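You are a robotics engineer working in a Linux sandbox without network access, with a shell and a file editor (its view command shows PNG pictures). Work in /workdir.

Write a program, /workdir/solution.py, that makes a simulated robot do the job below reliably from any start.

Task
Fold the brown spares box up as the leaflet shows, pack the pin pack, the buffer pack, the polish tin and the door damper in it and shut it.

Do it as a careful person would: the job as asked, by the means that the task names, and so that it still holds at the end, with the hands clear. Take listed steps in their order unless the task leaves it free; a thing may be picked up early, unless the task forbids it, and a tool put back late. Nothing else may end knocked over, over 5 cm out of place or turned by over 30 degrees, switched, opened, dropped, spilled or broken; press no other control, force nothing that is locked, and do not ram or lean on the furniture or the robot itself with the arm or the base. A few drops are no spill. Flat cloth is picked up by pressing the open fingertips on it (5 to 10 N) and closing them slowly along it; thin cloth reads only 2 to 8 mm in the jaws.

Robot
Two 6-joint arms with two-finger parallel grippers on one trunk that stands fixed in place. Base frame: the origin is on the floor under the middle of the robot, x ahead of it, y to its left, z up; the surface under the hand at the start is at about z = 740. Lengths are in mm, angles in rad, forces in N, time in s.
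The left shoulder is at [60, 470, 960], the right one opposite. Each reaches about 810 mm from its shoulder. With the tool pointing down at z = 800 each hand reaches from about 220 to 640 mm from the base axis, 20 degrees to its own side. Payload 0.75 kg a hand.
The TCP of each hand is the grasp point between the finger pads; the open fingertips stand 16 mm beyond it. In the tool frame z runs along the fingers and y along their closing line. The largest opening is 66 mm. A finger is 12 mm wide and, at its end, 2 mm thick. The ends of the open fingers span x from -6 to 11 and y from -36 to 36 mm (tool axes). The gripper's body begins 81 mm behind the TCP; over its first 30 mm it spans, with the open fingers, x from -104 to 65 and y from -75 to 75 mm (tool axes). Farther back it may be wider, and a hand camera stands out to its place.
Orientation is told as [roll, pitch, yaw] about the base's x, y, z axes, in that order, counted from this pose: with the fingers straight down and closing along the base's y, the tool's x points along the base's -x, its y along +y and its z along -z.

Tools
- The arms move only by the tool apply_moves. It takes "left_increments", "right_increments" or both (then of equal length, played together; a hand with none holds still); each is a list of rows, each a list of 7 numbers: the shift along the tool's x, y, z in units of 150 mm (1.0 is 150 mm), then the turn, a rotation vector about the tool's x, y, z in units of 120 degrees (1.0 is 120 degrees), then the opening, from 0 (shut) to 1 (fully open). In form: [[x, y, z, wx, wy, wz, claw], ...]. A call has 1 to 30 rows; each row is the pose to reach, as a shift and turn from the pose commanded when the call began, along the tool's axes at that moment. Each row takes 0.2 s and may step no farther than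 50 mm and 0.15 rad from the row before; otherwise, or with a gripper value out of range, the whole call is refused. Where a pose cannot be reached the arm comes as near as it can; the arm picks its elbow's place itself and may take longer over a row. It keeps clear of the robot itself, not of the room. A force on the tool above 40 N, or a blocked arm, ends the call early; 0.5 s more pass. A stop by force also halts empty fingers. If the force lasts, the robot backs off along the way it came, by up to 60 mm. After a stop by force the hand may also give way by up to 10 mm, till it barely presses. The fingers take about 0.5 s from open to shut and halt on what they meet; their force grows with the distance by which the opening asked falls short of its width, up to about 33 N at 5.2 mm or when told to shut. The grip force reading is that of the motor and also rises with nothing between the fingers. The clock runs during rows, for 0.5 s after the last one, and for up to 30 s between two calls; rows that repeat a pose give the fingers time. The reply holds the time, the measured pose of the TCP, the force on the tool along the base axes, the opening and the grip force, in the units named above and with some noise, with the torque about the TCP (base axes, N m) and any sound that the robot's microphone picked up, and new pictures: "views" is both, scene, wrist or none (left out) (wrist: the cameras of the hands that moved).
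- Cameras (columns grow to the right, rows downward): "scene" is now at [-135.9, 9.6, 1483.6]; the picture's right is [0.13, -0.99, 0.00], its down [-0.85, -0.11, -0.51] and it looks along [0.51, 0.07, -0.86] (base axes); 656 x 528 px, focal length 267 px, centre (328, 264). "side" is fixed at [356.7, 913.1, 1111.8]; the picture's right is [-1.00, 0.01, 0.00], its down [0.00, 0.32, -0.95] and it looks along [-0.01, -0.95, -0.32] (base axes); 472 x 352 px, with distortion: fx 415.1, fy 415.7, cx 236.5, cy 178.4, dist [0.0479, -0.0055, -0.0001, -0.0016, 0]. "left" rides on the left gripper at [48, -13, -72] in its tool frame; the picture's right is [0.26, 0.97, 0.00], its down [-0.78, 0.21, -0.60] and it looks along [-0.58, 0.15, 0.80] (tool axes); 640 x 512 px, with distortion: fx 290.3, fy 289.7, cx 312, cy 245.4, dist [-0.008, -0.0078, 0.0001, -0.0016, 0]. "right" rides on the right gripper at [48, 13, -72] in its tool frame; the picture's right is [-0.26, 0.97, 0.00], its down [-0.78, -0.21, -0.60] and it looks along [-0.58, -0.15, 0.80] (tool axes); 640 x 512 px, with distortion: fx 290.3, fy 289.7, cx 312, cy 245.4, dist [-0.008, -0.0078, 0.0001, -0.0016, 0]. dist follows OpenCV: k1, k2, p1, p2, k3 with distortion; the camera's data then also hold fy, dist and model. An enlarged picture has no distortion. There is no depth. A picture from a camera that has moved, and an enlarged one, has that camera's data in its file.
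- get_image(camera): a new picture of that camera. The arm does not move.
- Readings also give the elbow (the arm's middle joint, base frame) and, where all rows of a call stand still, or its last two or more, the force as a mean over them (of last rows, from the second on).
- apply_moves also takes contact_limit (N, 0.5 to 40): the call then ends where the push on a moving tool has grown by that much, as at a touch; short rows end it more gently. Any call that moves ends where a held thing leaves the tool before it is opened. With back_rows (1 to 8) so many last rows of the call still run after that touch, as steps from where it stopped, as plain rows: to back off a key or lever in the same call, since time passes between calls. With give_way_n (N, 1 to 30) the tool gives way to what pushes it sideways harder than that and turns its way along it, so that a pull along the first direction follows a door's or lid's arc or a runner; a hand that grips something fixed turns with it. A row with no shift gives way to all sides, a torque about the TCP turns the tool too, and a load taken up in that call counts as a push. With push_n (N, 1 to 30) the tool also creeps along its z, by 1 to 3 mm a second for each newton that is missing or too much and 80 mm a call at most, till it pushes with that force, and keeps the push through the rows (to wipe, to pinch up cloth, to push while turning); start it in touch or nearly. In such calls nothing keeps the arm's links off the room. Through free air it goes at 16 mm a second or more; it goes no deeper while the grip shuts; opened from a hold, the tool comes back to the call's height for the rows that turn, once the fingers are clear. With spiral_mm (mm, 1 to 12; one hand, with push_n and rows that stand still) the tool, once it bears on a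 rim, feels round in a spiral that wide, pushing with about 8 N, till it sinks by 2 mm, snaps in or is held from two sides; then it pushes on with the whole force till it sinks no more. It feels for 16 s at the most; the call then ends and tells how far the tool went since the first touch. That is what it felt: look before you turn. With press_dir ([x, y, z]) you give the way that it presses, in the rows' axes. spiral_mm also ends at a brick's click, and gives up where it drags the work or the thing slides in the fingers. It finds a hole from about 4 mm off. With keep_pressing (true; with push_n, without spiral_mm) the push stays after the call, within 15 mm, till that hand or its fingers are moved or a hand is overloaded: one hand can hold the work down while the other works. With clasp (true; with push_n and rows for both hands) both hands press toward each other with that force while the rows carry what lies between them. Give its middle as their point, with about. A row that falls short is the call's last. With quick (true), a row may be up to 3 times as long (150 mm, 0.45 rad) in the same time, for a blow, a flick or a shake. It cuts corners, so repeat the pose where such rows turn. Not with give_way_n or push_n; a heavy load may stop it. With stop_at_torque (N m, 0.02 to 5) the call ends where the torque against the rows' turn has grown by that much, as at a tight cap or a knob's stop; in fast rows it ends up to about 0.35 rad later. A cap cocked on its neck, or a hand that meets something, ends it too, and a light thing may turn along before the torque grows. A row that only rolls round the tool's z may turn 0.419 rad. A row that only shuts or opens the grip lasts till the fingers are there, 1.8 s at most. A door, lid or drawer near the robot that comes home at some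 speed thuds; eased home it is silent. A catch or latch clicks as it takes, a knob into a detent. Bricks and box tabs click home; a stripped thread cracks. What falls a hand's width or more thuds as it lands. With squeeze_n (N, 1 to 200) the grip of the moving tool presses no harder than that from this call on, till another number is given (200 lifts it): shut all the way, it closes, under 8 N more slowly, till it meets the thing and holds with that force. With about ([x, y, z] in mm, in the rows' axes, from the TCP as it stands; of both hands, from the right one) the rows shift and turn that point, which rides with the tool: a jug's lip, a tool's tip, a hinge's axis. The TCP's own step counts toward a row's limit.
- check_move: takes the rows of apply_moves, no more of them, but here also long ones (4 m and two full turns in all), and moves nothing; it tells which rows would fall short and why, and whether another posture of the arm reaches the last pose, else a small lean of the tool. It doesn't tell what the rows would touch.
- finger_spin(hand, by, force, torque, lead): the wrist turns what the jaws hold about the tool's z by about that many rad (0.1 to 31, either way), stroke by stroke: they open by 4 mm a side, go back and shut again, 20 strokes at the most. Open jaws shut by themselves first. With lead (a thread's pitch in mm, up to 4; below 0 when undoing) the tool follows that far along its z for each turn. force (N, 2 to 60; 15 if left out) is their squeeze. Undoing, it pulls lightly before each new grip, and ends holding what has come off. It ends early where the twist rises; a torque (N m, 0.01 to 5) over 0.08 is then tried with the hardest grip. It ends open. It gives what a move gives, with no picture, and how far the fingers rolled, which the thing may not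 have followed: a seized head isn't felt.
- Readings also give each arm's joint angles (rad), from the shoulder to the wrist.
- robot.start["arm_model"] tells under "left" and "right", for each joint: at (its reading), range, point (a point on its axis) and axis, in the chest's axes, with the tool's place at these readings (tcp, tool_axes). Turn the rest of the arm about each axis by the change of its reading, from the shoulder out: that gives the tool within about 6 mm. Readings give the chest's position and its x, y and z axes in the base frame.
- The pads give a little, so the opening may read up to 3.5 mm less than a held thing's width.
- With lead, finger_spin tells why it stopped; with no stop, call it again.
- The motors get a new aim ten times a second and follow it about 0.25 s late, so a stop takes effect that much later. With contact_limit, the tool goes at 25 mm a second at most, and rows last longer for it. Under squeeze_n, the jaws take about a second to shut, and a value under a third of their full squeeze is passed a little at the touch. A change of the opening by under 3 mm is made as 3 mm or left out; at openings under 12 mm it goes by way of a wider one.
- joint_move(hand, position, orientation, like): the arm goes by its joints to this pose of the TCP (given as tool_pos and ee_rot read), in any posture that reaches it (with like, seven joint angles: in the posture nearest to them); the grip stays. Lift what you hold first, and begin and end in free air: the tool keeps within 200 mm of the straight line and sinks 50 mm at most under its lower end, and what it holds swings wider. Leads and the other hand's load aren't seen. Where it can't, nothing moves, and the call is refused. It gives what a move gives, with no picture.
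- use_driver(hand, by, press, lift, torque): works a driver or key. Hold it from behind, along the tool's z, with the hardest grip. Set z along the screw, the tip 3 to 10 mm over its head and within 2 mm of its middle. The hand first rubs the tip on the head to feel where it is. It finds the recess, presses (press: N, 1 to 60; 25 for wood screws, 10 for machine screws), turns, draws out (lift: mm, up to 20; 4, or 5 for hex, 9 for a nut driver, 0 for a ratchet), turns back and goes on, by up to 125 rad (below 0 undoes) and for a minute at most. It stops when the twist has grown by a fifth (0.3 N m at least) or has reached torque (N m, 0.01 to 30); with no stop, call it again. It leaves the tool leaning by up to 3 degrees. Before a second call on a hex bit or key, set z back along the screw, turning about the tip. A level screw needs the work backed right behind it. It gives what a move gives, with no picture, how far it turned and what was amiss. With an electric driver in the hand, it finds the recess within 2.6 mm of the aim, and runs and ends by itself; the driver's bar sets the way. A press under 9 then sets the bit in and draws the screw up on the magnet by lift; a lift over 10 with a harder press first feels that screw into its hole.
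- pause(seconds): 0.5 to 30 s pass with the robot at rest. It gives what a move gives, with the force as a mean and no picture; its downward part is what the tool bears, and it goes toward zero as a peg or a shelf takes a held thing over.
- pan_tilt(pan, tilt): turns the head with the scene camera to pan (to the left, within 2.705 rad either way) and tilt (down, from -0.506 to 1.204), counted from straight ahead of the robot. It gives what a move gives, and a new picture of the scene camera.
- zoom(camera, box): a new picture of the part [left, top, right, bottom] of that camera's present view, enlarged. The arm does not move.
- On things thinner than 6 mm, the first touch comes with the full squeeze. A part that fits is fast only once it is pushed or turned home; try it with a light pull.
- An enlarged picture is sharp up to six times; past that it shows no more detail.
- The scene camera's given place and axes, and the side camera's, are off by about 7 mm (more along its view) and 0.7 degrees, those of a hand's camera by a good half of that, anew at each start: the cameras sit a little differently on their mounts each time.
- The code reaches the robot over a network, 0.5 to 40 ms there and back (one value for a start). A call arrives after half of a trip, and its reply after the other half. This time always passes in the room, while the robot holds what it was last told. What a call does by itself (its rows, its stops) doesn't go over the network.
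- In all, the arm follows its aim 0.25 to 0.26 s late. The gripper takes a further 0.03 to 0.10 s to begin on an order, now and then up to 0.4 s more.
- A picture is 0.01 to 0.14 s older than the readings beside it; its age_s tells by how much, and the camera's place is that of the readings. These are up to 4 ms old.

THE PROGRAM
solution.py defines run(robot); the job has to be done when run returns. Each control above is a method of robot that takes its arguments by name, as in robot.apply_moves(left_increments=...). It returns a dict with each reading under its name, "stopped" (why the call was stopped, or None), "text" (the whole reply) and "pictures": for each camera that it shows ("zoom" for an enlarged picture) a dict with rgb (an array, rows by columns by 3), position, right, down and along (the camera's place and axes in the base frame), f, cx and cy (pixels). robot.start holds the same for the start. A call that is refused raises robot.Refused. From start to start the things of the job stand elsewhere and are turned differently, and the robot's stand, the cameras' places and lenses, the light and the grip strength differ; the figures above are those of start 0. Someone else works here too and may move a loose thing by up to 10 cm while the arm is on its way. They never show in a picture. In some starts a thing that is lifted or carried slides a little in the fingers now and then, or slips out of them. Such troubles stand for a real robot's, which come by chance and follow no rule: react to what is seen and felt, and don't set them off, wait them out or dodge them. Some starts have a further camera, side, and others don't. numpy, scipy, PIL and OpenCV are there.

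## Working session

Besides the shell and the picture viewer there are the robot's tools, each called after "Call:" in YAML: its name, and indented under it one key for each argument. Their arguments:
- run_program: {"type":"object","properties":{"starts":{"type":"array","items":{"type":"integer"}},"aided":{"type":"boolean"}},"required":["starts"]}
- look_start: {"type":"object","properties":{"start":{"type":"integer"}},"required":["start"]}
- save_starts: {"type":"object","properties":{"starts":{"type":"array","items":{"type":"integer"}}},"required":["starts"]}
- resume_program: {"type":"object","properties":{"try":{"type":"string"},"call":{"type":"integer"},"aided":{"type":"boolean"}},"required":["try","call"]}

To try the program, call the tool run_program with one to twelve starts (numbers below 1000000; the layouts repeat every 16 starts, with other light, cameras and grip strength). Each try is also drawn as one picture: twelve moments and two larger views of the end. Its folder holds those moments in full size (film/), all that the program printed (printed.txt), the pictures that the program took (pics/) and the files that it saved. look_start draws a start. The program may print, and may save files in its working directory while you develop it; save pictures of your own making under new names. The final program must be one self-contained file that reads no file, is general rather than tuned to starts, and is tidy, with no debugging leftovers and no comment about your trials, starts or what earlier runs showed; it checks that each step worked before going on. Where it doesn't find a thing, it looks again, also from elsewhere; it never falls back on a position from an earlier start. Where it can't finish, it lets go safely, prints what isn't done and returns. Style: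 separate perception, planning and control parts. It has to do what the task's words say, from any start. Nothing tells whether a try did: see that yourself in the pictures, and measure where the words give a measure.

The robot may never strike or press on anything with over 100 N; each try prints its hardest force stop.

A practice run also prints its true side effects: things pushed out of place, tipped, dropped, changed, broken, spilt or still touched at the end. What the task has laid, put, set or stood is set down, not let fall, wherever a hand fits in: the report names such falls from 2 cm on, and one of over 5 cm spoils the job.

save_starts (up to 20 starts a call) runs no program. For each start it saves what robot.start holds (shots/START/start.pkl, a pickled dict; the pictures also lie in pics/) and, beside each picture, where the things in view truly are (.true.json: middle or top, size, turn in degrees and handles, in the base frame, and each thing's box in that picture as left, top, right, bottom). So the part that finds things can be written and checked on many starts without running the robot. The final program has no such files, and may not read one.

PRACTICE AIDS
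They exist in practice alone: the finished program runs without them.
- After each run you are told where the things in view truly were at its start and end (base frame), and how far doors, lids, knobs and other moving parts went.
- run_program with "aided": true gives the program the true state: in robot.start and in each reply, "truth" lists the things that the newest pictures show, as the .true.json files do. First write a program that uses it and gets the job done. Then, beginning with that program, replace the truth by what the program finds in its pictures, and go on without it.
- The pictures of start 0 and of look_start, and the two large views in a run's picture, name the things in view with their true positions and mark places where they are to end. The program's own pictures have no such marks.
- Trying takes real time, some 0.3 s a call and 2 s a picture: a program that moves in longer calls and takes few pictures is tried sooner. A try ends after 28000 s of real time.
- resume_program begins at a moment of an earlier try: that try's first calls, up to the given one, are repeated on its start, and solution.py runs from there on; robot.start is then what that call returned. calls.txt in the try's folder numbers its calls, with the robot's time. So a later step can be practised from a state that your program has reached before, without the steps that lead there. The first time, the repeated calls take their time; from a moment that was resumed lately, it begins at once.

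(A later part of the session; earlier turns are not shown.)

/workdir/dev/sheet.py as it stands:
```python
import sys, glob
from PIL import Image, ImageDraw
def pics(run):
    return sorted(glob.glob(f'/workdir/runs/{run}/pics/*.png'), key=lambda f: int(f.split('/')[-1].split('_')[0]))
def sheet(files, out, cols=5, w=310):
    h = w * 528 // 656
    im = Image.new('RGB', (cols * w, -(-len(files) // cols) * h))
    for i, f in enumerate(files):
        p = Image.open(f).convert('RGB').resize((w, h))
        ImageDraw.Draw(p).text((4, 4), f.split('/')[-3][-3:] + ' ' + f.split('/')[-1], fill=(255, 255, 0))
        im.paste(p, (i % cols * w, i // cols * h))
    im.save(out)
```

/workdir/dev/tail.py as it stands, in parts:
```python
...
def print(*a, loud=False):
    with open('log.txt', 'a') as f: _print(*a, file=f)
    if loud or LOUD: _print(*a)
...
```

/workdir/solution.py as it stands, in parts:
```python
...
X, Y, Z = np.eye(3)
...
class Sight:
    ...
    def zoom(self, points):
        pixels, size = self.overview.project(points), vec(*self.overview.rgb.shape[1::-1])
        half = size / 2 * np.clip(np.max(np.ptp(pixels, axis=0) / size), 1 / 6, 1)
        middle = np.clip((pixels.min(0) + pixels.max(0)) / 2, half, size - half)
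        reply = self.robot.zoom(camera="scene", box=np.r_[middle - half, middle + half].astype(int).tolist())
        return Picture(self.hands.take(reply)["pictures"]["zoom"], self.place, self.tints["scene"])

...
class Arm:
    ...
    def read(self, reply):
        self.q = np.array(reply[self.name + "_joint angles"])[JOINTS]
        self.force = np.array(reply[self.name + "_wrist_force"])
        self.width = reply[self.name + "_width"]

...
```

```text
truly, at the start (base frame, mm): brown spares box middle [430.0, -203.0, 741.0], turned -177.0 degrees; pin pack middle [457.0, 81.0, 750.0], turned 163.0 degrees; brown spares box inside top [430.0, -205.0, 743.0], turned -177.0 degrees; buffer pack middle [469.0, 182.0, 749.0], turned -78.0 degrees; polish tin middle [637.0, -112.0, 749.0], turned 63.0 degrees; door damper middle [536.0, 138.0, 748.0], turned 78.0 degrees; brown spares box right side middle [308.0, -210.0, 741.0], turned to 0.0 degrees (shut 90.0, open 0.0); brown spares box right back ear middle [314.0, -316.0, 741.0], turned to 0.0 degrees (shut 90.0, open 0.0); brown spares box back wall middle [436.0, -310.0, 741.0], turned to -0.0 degrees (shut 90.0, open 0.0); brown spares box right front ear middle [302.0, -102.0, 741.0], turned to -0.0 degrees (shut 90.0, open 0.0); brown spares box front wall middle [424.0, -96.0, 741.0], turned to -0.0 degrees (shut 90.0, open 0.0); brown spares box inner wall middle [421.0, -39.0, 741.0], turned to -0.0 degrees (shut 90.0, open 0.0); brown spares box wall top middle [423.0, -67.0, 741.0], turned to -0.0 degrees (shut 90.0, open 0.0); brown spares box left side middle [552.0, -196.0, 741.0], turned to 0.0 degrees (shut 90.0, open 0.0); brown spares box right lid wing middle [330.0, -421.0, 741.0], turned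 to 0.0 degrees (shut 90.0, open 0.0); brown spares box lid middle [442.0, -412.0, 741.0], turned to 0.0 degrees (shut 90.0, open 0.0)
truly, at the end (base frame, mm): brown spares box middle [390.0, 51.0, 741.0], turned -179.0 degrees; pin pack middle [426.0, 73.0, 753.0], turned 91.0 degrees; brown spares box inside top [390.0, 50.0, 743.0], turned -179.0 degrees; buffer pack middle [354.0, 76.0, 752.0], turned -88.0 degrees; polish tin middle [429.0, 15.0, 752.0], turned 124.0 degrees; door damper middle [356.0, 17.0, 751.0], turned -179.0 degrees; brown spares box wall top middle [389.0, 130.0, 793.0], turned to 81.5 degrees (shut 90.0, open 0.0); brown spares box front wall middle [389.0, 133.0, 767.0], turned to 89.5 degrees (shut 90.0, open 0.0); brown spares box right front ear middle [322.0, 129.0, 767.0], turned to 89.6 degrees (shut 90.0, open 0.0); brown spares box inner wall middle [390.0, 126.0, 768.0], turned to 97.6 degrees (shut 90.0, open 0.0); brown spares box lid flap middle [390.0, 122.0, 765.0], turned to 85.0 degrees (shut 90.0, open 0.0); brown spares box left front ear middle [457.0, 131.0, 767.0], turned to 89.6 degrees (shut 90.0, open 0.0)
truly, parts that move: brown spares box right side turns from 90 (shut) to 0 (open) degrees: 0 at the start, 0 to 158.7 on the way, 90 at the end; brown spares box right back ear turns from 90 (shut) to 0 (open) degrees: 0 at the start, -71.5 to 163.5 on the way, 89.5 at the end; brown spares box back wall turns from 90 (shut) to 0 (open) degrees: -0 at the start, -0.4 to 90.6 on the way, 87.7 at the end; brown spares box right front ear turns from 90 (shut) to 0 (open) degrees: -0 at the start, -71.5 to 147.3 on the way, 89.6 at the end; brown spares box front wall turns from 90 (shut) to 0 (open) degrees: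 -0 at the start, -0 to 90.6 on the way, 89.5 at the end; brown spares box inner wall turns from 90 (shut) to 0 (open) degrees: -0 at the start, -1.5 to 110.1 on the way, 97.6 at the end; brown spares box wall top turns from 90 (shut) to 0 (open) degrees: -0 at the start, -0.1 to 98 on the way, 81.5 at the end; brown spares box left side turns from 90 (shut) to 0 (open) degrees: 0 at the start, 0 to 157.9 on the way, 89.1 at the end
The box is folded, packed and shut.

start 329: the program ran to its end; ended at 1226 s after 730 calls; force stops 0; side effects: none; picture: runs/154_start329/film.png
truly, at the start (base frame, mm): brown spares box middle [332.0, -210.0, 741.0], turned 175.0 degrees; pin pack middle [388.0, 84.0, 750.0], turned 62.0 degrees; brown spares box inside top [332.0, -212.0, 743.0], turned 175.0 degrees; buffer pack middle [498.0, 112.0, 749.0], turned -82.0 degrees; polish tin middle [290.0, 58.0, 749.0], turned 53.0 degrees; door damper middle [589.0, 139.0, 748.0], turned -64.0 degrees; brown spares box inner wall middle [345.0, -46.0, 741.0], turned to -0.0 degrees (shut 90.0, open 0.0); brown spares box front wall middle [341.0, -103.0, 741.0], turned to -0.0 degrees (shut 90.0, open 0.0); brown spares box right side middle [210.0, -200.0, 741.0], turned to 0.0 degrees (shut 90.0, open 0.0); brown spares box wall top middle [343.0, -75.0, 741.0], turned to -0.0 degrees (shut 90.0, open 0.0); brown spares box right front ear middle [219.0, -93.0, 741.0], turned to -0.0 degrees (shut 90.0, open 0.0); brown spares box back wall middle [323.0, -317.0, 741.0], turned to -0.0 degrees (shut 90.0, open 0.0); brown spares box left side middle [454.0, -220.0, 741.0], turned to 0.0 degrees (shut 90.0, open 0.0); brown spares box left front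 ear middle [462.0, -113.0, 741.0], turned to -0.0 degrees (shut 90.0, open 0.0); brown spares box right back ear middle [202.0, -307.0, 741.0], turned to 0.0 degrees (shut 90.0, open 0.0); brown spares box left back ear middle [445.0, -327.0, 741.0], turned to 0.0 degrees (shut 90.0, open 0.0)
truly, at the end (base frame, mm): brown spares box middle [387.0, 63.0, 741.0], turned -179.0 degrees; pin pack middle [424.0, 89.0, 753.0], turned 91.0 degrees; brown spares box inside top [387.0, 62.0, 743.0], turned -179.0 degrees; buffer pack middle [351.0, 89.0, 752.0], turned -90.0 degrees; polish tin middle [428.0, 18.0, 752.0], turned 21.0 degrees; door damper middle [361.0, 24.0, 751.0], turned 1.0 degrees; brown spares box wall top middle [385.0, 142.0, 793.0], turned to 81.3 degrees (shut 90.0, open 0.0); brown spares box right front ear middle [318.0, 140.0, 767.0], turned to 89.6 degrees (shut 90.0, open 0.0); brown spares box front wall middle [385.0, 145.0, 767.0], turned to 89.5 degrees (shut 90.0, open 0.0); brown spares box inner wall middle [385.0, 138.0, 768.0], turned to 97.8 degrees (shut 90.0, open 0.0); brown spares box lid flap middle [385.0, 133.0, 769.0], turned to 86.5 degrees (shut 90.0, open 0.0); brown spares box left front ear middle [452.0, 143.0, 767.0], turned to 89.6 degrees (shut 90.0, open 0.0)
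truly, parts that move: brown spares box inner wall turns from 90 (shut) to 0 (open) degrees: -0 at the start, -1.5 to 110.7 on the way, 97.8 at the end; brown spares box front wall turns from 90 (shut) to 0 (open) degrees: -0 at the start, -0 to 90.6 on the way, 89.5 at the end; brown spares box right side turns from 90 (shut) to 0 (open) degrees: 0 at the start, 0 to 157.9 on the way, 90 at the end; brown spares box wall top turns from 90 (shut) to 0 (open) degrees: -0 at the start, -0.1 to 98.1 on the way, 81.3 at the end; brown spares box right front ear turns from 90 (shut) to 0 (open) degrees: -0 at the start, -68.7 to 149.3 on the way, 89.6 at the end; brown spares box back wall turns from 90 (shut) to 0 (open) degrees: -0 at the start, -0.3 to 90.5 on the way, 87.6 at the end; brown spares box left side turns from 90 (shut) to 0 (open) degrees: 0 at the start, 0 to 155.9 on the way, 90.3 at the end; brown spares box left front ear turns from 90 (shut) to 0 (open) degrees: -0 at the start, -61.8 to 145 on the way, 89.6 at the end
The box is folded, packed and shut.

start 330: the program ran to its end; ended at 1190 s after 685 calls; force stops 0; side effects: none; picture: runs/154_start330/film.png
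truly, at the start (base frame, mm): brown spares box middle [448.0, -102.0, 741.0], turned 157.0 degrees; pin pack middle [287.0, 77.0, 750.0], turned 81.0 degrees; brown spares box inside top [447.0, -104.0, 743.0], turned 157.0 degrees; buffer pack middle [431.0, 196.0, 749.0], turned 69.0 degrees; polish tin middle [577.0, 321.0, 749.0], turned 71.0 degrees; door damper middle [509.0, 244.0, 748.0], turned -96.0 degrees; brown spares box right side middle [335.0, -55.0, 741.0], turned to 0.0 degrees (shut 90.0, open 0.0); brown spares box right back ear middle [294.0, -154.0, 741.0], turned to 0.0 degrees (shut 90.0, open 0.0); brown spares box right front ear middle [377.0, 44.0, 741.0], turned to -0.0 degrees (shut 90.0, open 0.0); brown spares box back wall middle [407.0, -201.0, 741.0], turned to -0.0 degrees (shut 90.0, open 0.0); brown spares box front wall middle [489.0, -3.0, 741.0], turned to -0.0 degrees (shut 90.0, open 0.0); brown spares box right lid wing middle [263.0, -255.0, 741.0], turned to 0.0 degrees (shut 90.0, open 0.0); brown spares box wall top middle [500.0, 24.0, 741.0], turned to -0.0 degrees (shut 90.0, open 0.0); brown spares box inner wall middle [511.0, 50.0, 741.0], turned to -0.0 degrees (shut 90.0, open 0.0); brown spares box lid middle [368.0, -295.0, 741.0], turned to 0.0 degrees (shut 90.0, open 0.0); brown spares box left side middle [561.0, -149.0, 741.0], turned to 0.0 degrees (shut 90.0, open 0.0)
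truly, at the end (base frame, mm): brown spares box middle [387.0, 51.0, 741.0], turned -179.0 degrees; pin pack middle [424.0, 74.0, 753.0], turned 91.0 degrees; brown spares box inside top [387.0, 49.0, 743.0], turned -179.0 degrees; buffer pack middle [351.0, 72.0, 752.0], turned 91.0 degrees; polish tin middle [428.0, 10.0, 752.0], turned -4.0 degrees; door damper middle [346.0, 13.0, 751.0], turned -179.0 degrees; brown spares box wall top middle [386.0, 129.0, 793.0], turned to 82.8 degrees (shut 90.0, open 0.0); brown spares box right front ear middle [319.0, 128.0, 767.0], turned to 89.6 degrees (shut 90.0, open 0.0); brown spares box front wall middle [386.0, 133.0, 767.0], turned to 89.5 degrees (shut 90.0, open 0.0); brown spares box inner wall middle [386.0, 126.0, 768.0], turned to 96.4 degrees (shut 90.0, open 0.0); brown spares box lid flap middle [386.0, 121.0, 766.0], turned to 85.4 degrees (shut 90.0, open 0.0); brown spares box left front ear middle [453.0, 130.0, 767.0], turned to 89.6 degrees (shut 90.0, open 0.0)
truly, parts that move: brown spares box right side turns from 90 (shut) to 0 (open) degrees: 0 at the start, 0 to 158 on the way, 90 at the end; brown spares box right back ear turns from 90 (shut) to 0 (open) degrees: 0 at the start, -69 to 158.1 on the way, 89.5 at the end; brown spares box right front ear turns from 90 (shut) to 0 (open) degrees: -0 at the start, -69 to 151.5 on the way, 89.6 at the end; brown spares box back wall turns from 90 (shut) to 0 (open) degrees: -0 at the start, -0.8 to 90.5 on the way, 87.7 at the end; brown spares box front wall turns from 90 (shut) to 0 (open) degrees: -0 at the start, -0 to 90.8 on the way, 89.5 at the end; brown spares box right lid wing turns from 90 (shut) to 0 (open) degrees: 0 at the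 start, 0 to 172 on the way, 101.9 at the end; brown spares box wall top turns from 90 (shut) to 0 (open) degrees: -0 at the start, -0.1 to 97.9 on the way, 82.8 at the end; brown spares box inner wall turns from 90 (shut) to 0 (open) degrees: -0 at the start, -0 to 108.7 on the way, 96.4 at the end
The box is folded, packed and shut.

start 331: the program ran to its end; ended at 1126 s after 649 calls; force stops 0; side effects: none; picture: runs/154_start331/film.png
truly, at the start (base frame, mm): brown spares box middle [359.0, 10.0, 741.0], turned 178.0 degrees; pin pack middle [294.0, 256.0, 750.0], turned 78.0 degrees; brown spares box inside top [359.0, 9.0, 743.0], turned 178.0 degrees; buffer pack middle [474.0, 258.0, 749.0], turned 151.0 degrees; polish tin middle [575.0, 207.0, 749.0], turned -77.0 degrees; door damper middle [378.0, 284.0, 748.0], turned -62.0 degrees; brown spares box right side middle [237.0, 14.0, 741.0], turned to 0.0 degrees (shut 90.0, open 0.0); brown spares box right back ear middle [234.0, -93.0, 741.0], turned to 0.0 degrees (shut 90.0, open 0.0); brown spares box back wall middle [356.0, -97.0, 741.0], turned to -0.0 degrees (shut 90.0, open 0.0); brown spares box right front ear middle [240.0, 121.0, 741.0], turned to -0.0 degrees (shut 90.0, open 0.0); brown spares box front wall middle [362.0, 118.0, 741.0], turned to -0.0 degrees (shut 90.0, open 0.0); brown spares box wall top middle [363.0, 146.0, 741.0], turned to -0.0 degrees (shut 90.0, open 0.0); brown spares box inner wall middle [363.0, 175.0, 741.0], turned to -0.0 degrees (shut 90.0, open 0.0); brown spares box left side middle [481.0, 7.0, 741.0], turned to 0.0 degrees (shut 90.0, open 0.0); brown spares box right lid wing middle [241.0, -199.0, 741.0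], turned to 0.0 degrees (shut 90.0, open 0.0); brown spares box lid middle [353.0, -199.0, 741.0], turned to 0.0 degrees (shut 90.0, open 0.0)
truly, at the end (base frame, mm): brown spares box middle [382.0, 54.0, 741.0], turned -180.0 degrees; pin pack middle [420.0, 76.0, 753.0], turned 89.0 degrees; brown spares box inside top [382.0, 52.0, 743.0], turned -180.0 degrees; buffer pack middle [347.0, 77.0, 752.0], turned 91.0 degrees; polish tin middle [420.0, 12.0, 752.0], turned -152.0 degrees; door damper middle [359.0, 18.0, 751.0], turned 0.0 degrees; brown spares box wall top middle [382.0, 132.0, 793.0], turned to 83.0 degrees (shut 90.0, open 0.0); brown spares box right front ear middle [315.0, 132.0, 767.0], turned to 89.6 degrees (shut 90.0, open 0.0); brown spares box front wall middle [382.0, 136.0, 767.0], turned to 89.5 degrees (shut 90.0, open 0.0); brown spares box inner wall middle [382.0, 129.0, 768.0], turned to 96.1 degrees (shut 90.0, open 0.0); brown spares box lid flap middle [382.0, 124.0, 766.0], turned to 85.5 degrees (shut 90.0, open 0.0); brown spares box left front ear middle [449.0, 132.0, 767.0], turned to 89.6 degrees (shut 90.0, open 0.0)
truly, parts that move: brown spares box right side turns from 90 (shut) to 0 (open) degrees: 0 at the start, 0 to 155.5 on the way, 90 at the end; brown spares box right back ear turns from 90 (shut) to 0 (open) degrees: 0 at the start, -61 to 159.1 on the way, 89.5 at the end; brown spares box back wall turns from 90 (shut) to 0 (open) degrees: -0 at the start, -0.6 to 90.6 on the way, 87.7 at the end; brown spares box right front ear turns from 90 (shut) to 0 (open) degrees: -0 at the start, -61 to 147.1 on the way, 89.6 at the end; brown spares box front wall turns from 90 (shut) to 0 (open) degrees: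 -0 at the start, -0 to 90.6 on the way, 89.5 at the end; brown spares box wall top turns from 90 (shut) to 0 (open) degrees: -0 at the start, -0.1 to 98.2 on the way, 83 at the end; brown spares box inner wall turns from 90 (shut) to 0 (open) degrees: -0 at the start, -1.5 to 109.5 on the way, 96.1 at the end; brown spares box left side turns from 90 (shut) to 0 (open) degrees: 0 at the start, 0 to 148.7 on the way, 90.1 at the end
The box is folded, packed and shut.

start 332: the program ran to its end; ended at 1338 s after 804 calls; force stops 0; side effects: none; picture: runs/154_start332/film.png
truly, at the start (base frame, mm): brown spares box middle [315.0, -128.0, 741.0], turned -149.0 degrees; pin pack middle [407.0, 131.0, 750.0], turned -168.0 degrees; brown spares box inside top [316.0, -130.0, 743.0], turned -149.0 degrees; buffer pack middle [566.0, 53.0, 749.0], turned -7.0 degrees; polish tin middle [222.0, 198.0, 749.0], turned -74.0 degrees; door damper middle [309.0, 122.0, 748.0], turned -154.0 degrees; brown spares box back wall middle [370.0, -220.0, 741.0], turned to -0.0 degrees (shut 90.0, open 0.0); brown spares box right side middle [210.0, -191.0, 741.0], turned to 0.0 degrees (shut 90.0, open 0.0); brown spares box left side middle [419.0, -65.0, 741.0], turned to 0.0 degrees (shut 90.0, open 0.0); brown spares box front wall middle [259.0, -36.0, 741.0], turned to -0.0 degrees (shut 90.0, open 0.0); brown spares box right back ear middle [266.0, -283.0, 741.0], turned to 0.0 degrees (shut 90.0, open 0.0); brown spares box left back ear middle [475.0, -156.0, 741.0], turned to 0.0 degrees (shut 90.0, open 0.0); brown spares box wall top middle [244.0, -12.0, 741.0], turned to -0.0 degrees (shut 90.0, open 0.0); brown spares box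 left front ear middle [364.0, 27.0, 741.0], turned to -0.0 degrees (shut 90.0, open 0.0); brown spares box inner wall middle [230.0, 13.0, 741.0], turned to -0.0 degrees (shut 90.0, open 0.0); brown spares box lid middle [423.0, -307.0, 741.0], turned to 0.0 degrees (shut 90.0, open 0.0)
truly, at the end (base frame, mm): brown spares box middle [384.0, 47.0, 741.0], turned -180.0 degrees; pin pack middle [421.0, 69.0, 753.0], turned 90.0 degrees; brown spares box inside top [384.0, 46.0, 743.0], turned -180.0 degrees; buffer pack middle [347.0, 67.0, 752.0], turned -90.0 degrees; polish tin middle [423.0, 6.0, 752.0], turned 1.0 degrees; door damper middle [347.0, 10.0, 751.0], turned -179.0 degrees; brown spares box wall top middle [383.0, 126.0, 793.0], turned to 82.6 degrees (shut 90.0, open 0.0); brown spares box front wall middle [383.0, 129.0, 767.0], turned to 89.5 degrees (shut 90.0, open 0.0); brown spares box inner wall middle [383.0, 122.0, 768.0], turned to 96.6 degrees (shut 90.0, open 0.0); brown spares box lid flap middle [383.0, 117.0, 766.0], turned to 85.6 degrees (shut 90.0, open 0.0); brown spares box left front ear middle [451.0, 126.0, 767.0], turned to 89.6 degrees (shut 90.0, open 0.0); leaflet middle [665.0, -223.0, 873.0], turned -77.0 degrees
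truly, parts that move: brown spares box back wall turns from 90 (shut) to 0 (open) degrees: -0 at the start, -0.9 to 90.5 on the way, 87.7 at the end; brown spares box right side turns from 90 (shut) to 0 (open) degrees: 0 at the start, 0 to 155.7 on the way, 90.1 at the end; brown spares box left side turns from 90 (shut) to 0 (open) degrees: 0 at the start, 0 to 147.4 on the way, 89.6 at the end; brown spares box front wall turns from 90 (shut) to 0 (open) degrees: -0 at the start, -0 to 90.5 on the way, 89.5 at the end; brown spares box right back ear turns from 90 (shut) to 0 (open) degrees: 0 at the start, -61.6 to 155.7 on the way, 89.7 at the end; brown spares box left back ear turns from 90 (shut) to 0 (open) degrees: 0 at the start, -29.9 to 158.5 on the way, 90 at the end; brown spares box wall top turns from 90 (shut) to 0 (open) degrees: -0 at the start, -0.1 to 97.6 on the way, 82.6 at the end; brown spares box left front ear turns from 90 (shut) to 0 (open) degrees: -0 at the start, -29.9 to 148.6 on the way, 89.6 at the end
The box is folded, packed and shut.

start 333: the program ran to its end; ended at 1165 s after 691 calls; force stops 0; side effects: none; picture: runs/154_start333/film.png
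truly, at the start (base frame, mm): brown spares box middle [437.0, -202.0, 741.0], turned -163.0 degrees; pin pack middle [584.0, 97.0, 750.0], turned -29.0 degrees; brown spares box inside top [437.0, -204.0, 743.0], turned -163.0 degrees; buffer pack middle [325.0, 53.0, 749.0], turned -166.0 degrees; polish tin middle [408.0, 277.0, 749.0], turned 101.0 degrees; door damper middle [499.0, 204.0, 748.0], turned -148.0 degrees; brown spares box right front ear middle [289.0, -134.0, 741.0], turned to -0.0 degrees (shut 90.0, open 0.0); brown spares box front wall middle [406.0, -99.0, 741.0], turned to -0.0 degrees (shut 90.0, open 0.0); brown spares box inner wall middle [390.0, -44.0, 741.0], turned to -0.0 degrees (shut 90.0, open 0.0); brown spares box wall top middle [398.0, -71.0, 741.0], turned to -0.0 degrees (shut 90.0, open 0.0); brown spares box right side middle [320.0, -237.0, 741.0], turned to 0.0 degrees (shut 90.0, open 0.0); brown spares box left front ear middle [523.0, -64.0, 741.0], turned to -0.0 degrees (shut 90.0, open 0.0); brown spares box right back ear middle [350.0, -339.0, 741.0], turned to 0.0 degrees (shut 90.0, open 0.0); brown spares box left side middle [554.0, -167.0, 741.0], turned to 0.0 degrees (shut 90.0, open 0.0); brown spares box back wall middle [467.0, -305.0, 741.0], turned to -0.0 degrees (shut 90.0, open 0.0); brown spares box left back ear middle [584.0, -270.0, 741.0], turned to 0.0 degrees (shut 90.0, open 0.0)
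truly, at the end (base frame, mm): brown spares box middle [386.0, 50.0, 741.0], turned -180.0 degrees; pin pack middle [425.0, 70.0, 753.0], turned -90.0 degrees; brown spares box inside top [386.0, 49.0, 743.0], turned -180.0 degrees; buffer pack middle [351.0, 71.0, 752.0], turned 90.0 degrees; polish tin middle [425.0, 8.0, 752.0], turned 40.0 degrees; door damper middle [345.0, 15.0, 751.0], turned 180.0 degrees; brown spares box wall top middle [385.0, 129.0, 793.0], turned to 82.3 degrees (shut 90.0, open 0.0); brown spares box front wall middle [385.0, 132.0, 767.0], turned to 89.5 degrees (shut 90.0, open 0.0); brown spares box right front ear middle [318.0, 128.0, 767.0], turned to 89.6 degrees (shut 90.0, open 0.0); brown spares box inner wall middle [385.0, 125.0, 768.0], turned to 96.8 degrees (shut 90.0, open 0.0); brown spares box lid flap middle [386.0, 121.0, 766.0], turned to 85.4 degrees (shut 90.0, open 0.0); brown spares box left front ear middle [453.0, 129.0, 767.0], turned to 89.6 degrees (shut 90.0, open 0.0)
truly, parts that move: brown spares box right front ear turns from 90 (shut) to 0 (open) degrees: -0 at the start, -58.1 to 146.5 on the way, 89.6 at the end; brown spares box front wall turns from 90 (shut) to 0 (open) degrees: -0 at the start, -0 to 90.7 on the way, 89.5 at the end; brown spares box inner wall turns from 90 (shut) to 0 (open) degrees: -0 at the start, -1.6 to 107.6 on the way, 96.8 at the end; brown spares box wall top turns from 90 (shut) to 0 (open) degrees: -0 at the start, -0.1 to 98.4 on the way, 82.3 at the end; brown spares box right side turns from 90 (shut) to 0 (open) degrees: 0 at the start, 0 to 154.6 on the way, 90.2 at the end; brown spares box left front ear turns from 90 (shut) to 0 (open) degrees: -0 at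 the start, -34 to 144.2 on the way, 89.6 at the end; brown spares box right back ear turns from 90 (shut) to 0 (open) degrees: 0 at the start, -58.1 to 156.6 on the way, 89.5 at the end; brown spares box left side turns from 90 (shut) to 0 (open) degrees: 0 at the start, 0 to 148.3 on the way, 89.8 at the end
The box is folded, packed and shut.
```

```bash
cd /workdir && cmp solution.py dev/solution_154.py && cmp solution.py runs/154_start333/solution.py && echo "solution.py = the tried file"; PYTHONPATH=dev python3 - <<'EOF'
import glob,re
from sheet import *
code={'apply_moves':'a','zoom':'Z','get_image':'G','pause':'p','joint_move':'J','pan_tilt':'T'}
fs=[]
for s in range(322,334):
    z=sorted(glob.glob(f'/workdir/runs/154_start{s}/pics/*zoom.png'),key=lambda f:int(f.split('/')[-1].split('_')[0]))
    fs.append(z[-1])
    L=[l.split() for l in open(f'/workdir/runs/154_start{s}/calls.txt') if l[0].isdigit()]
    seq=''.join(code.get(l[3],'?') for l in L)
    print(s,len(seq),'hand pics',seq[62:].count('G'),'multi-view',[m.start()+1 for m in re.finditer(r'Z(a+G){2,}',seq) if m.start()>62],'joint',[i+1 for i,c in enumerate(seq) if c=='J' and i>10])
sheet(fs,'/tmp/ends154.png',4,360)
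EOF
grep -n "#" solution.py | grep -iE "trial|start [0-9]|run [0-9]|debug|earlier|truth"; grep -nE "\bopen\(|pickle|truth" solution.py; awk 'length>120' solution.py | wc -l
```

```text
solution.py = the tried file
322 702 hand pics 9 multi-view [394] joint []
323 779 hand pics 14 multi-view [128, 456] joint []
324 694 hand pics 5 multi-view [] joint []
325 704 hand pics 6 multi-view [] joint []
326 785 hand pics 10 multi-view [462] joint []
327 665 hand pics 5 multi-view [] joint []
328 790 hand pics 7 multi-view [] joint []
329 730 hand pics 7 multi-view [] joint []
330 685 hand pics 5 multi-view [] joint []
331 649 hand pics 4 multi-view [] joint []
332 804 hand pics 8 multi-view [] joint []
333 691 hand pics 5 multi-view [] joint []
0
```

View /tmp/ends154.png

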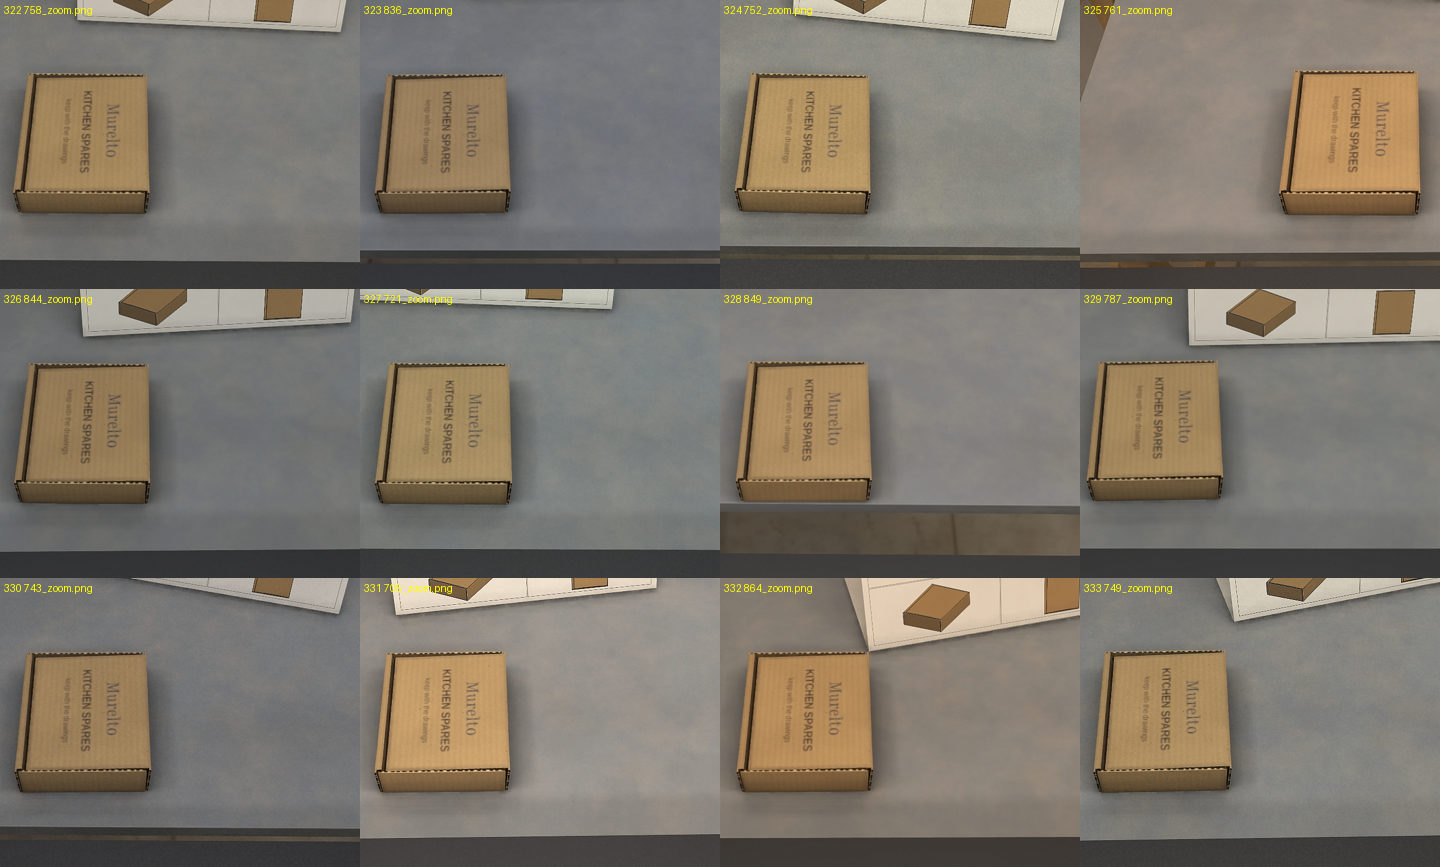

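```bash
cd /workdir && cmp solution.py dev/solution_154.py && echo "identical to the tried build" && python3 -c "import ast;ast.parse(open('solution.py').read());print('parses')" && wc -l solution.py && grep -nE "open\(|truth|pickle|np\.load|imread|imwrite|\.save\(" solution.py | head
```

```text
identical to the tried build
parses
2231 solution.py
```

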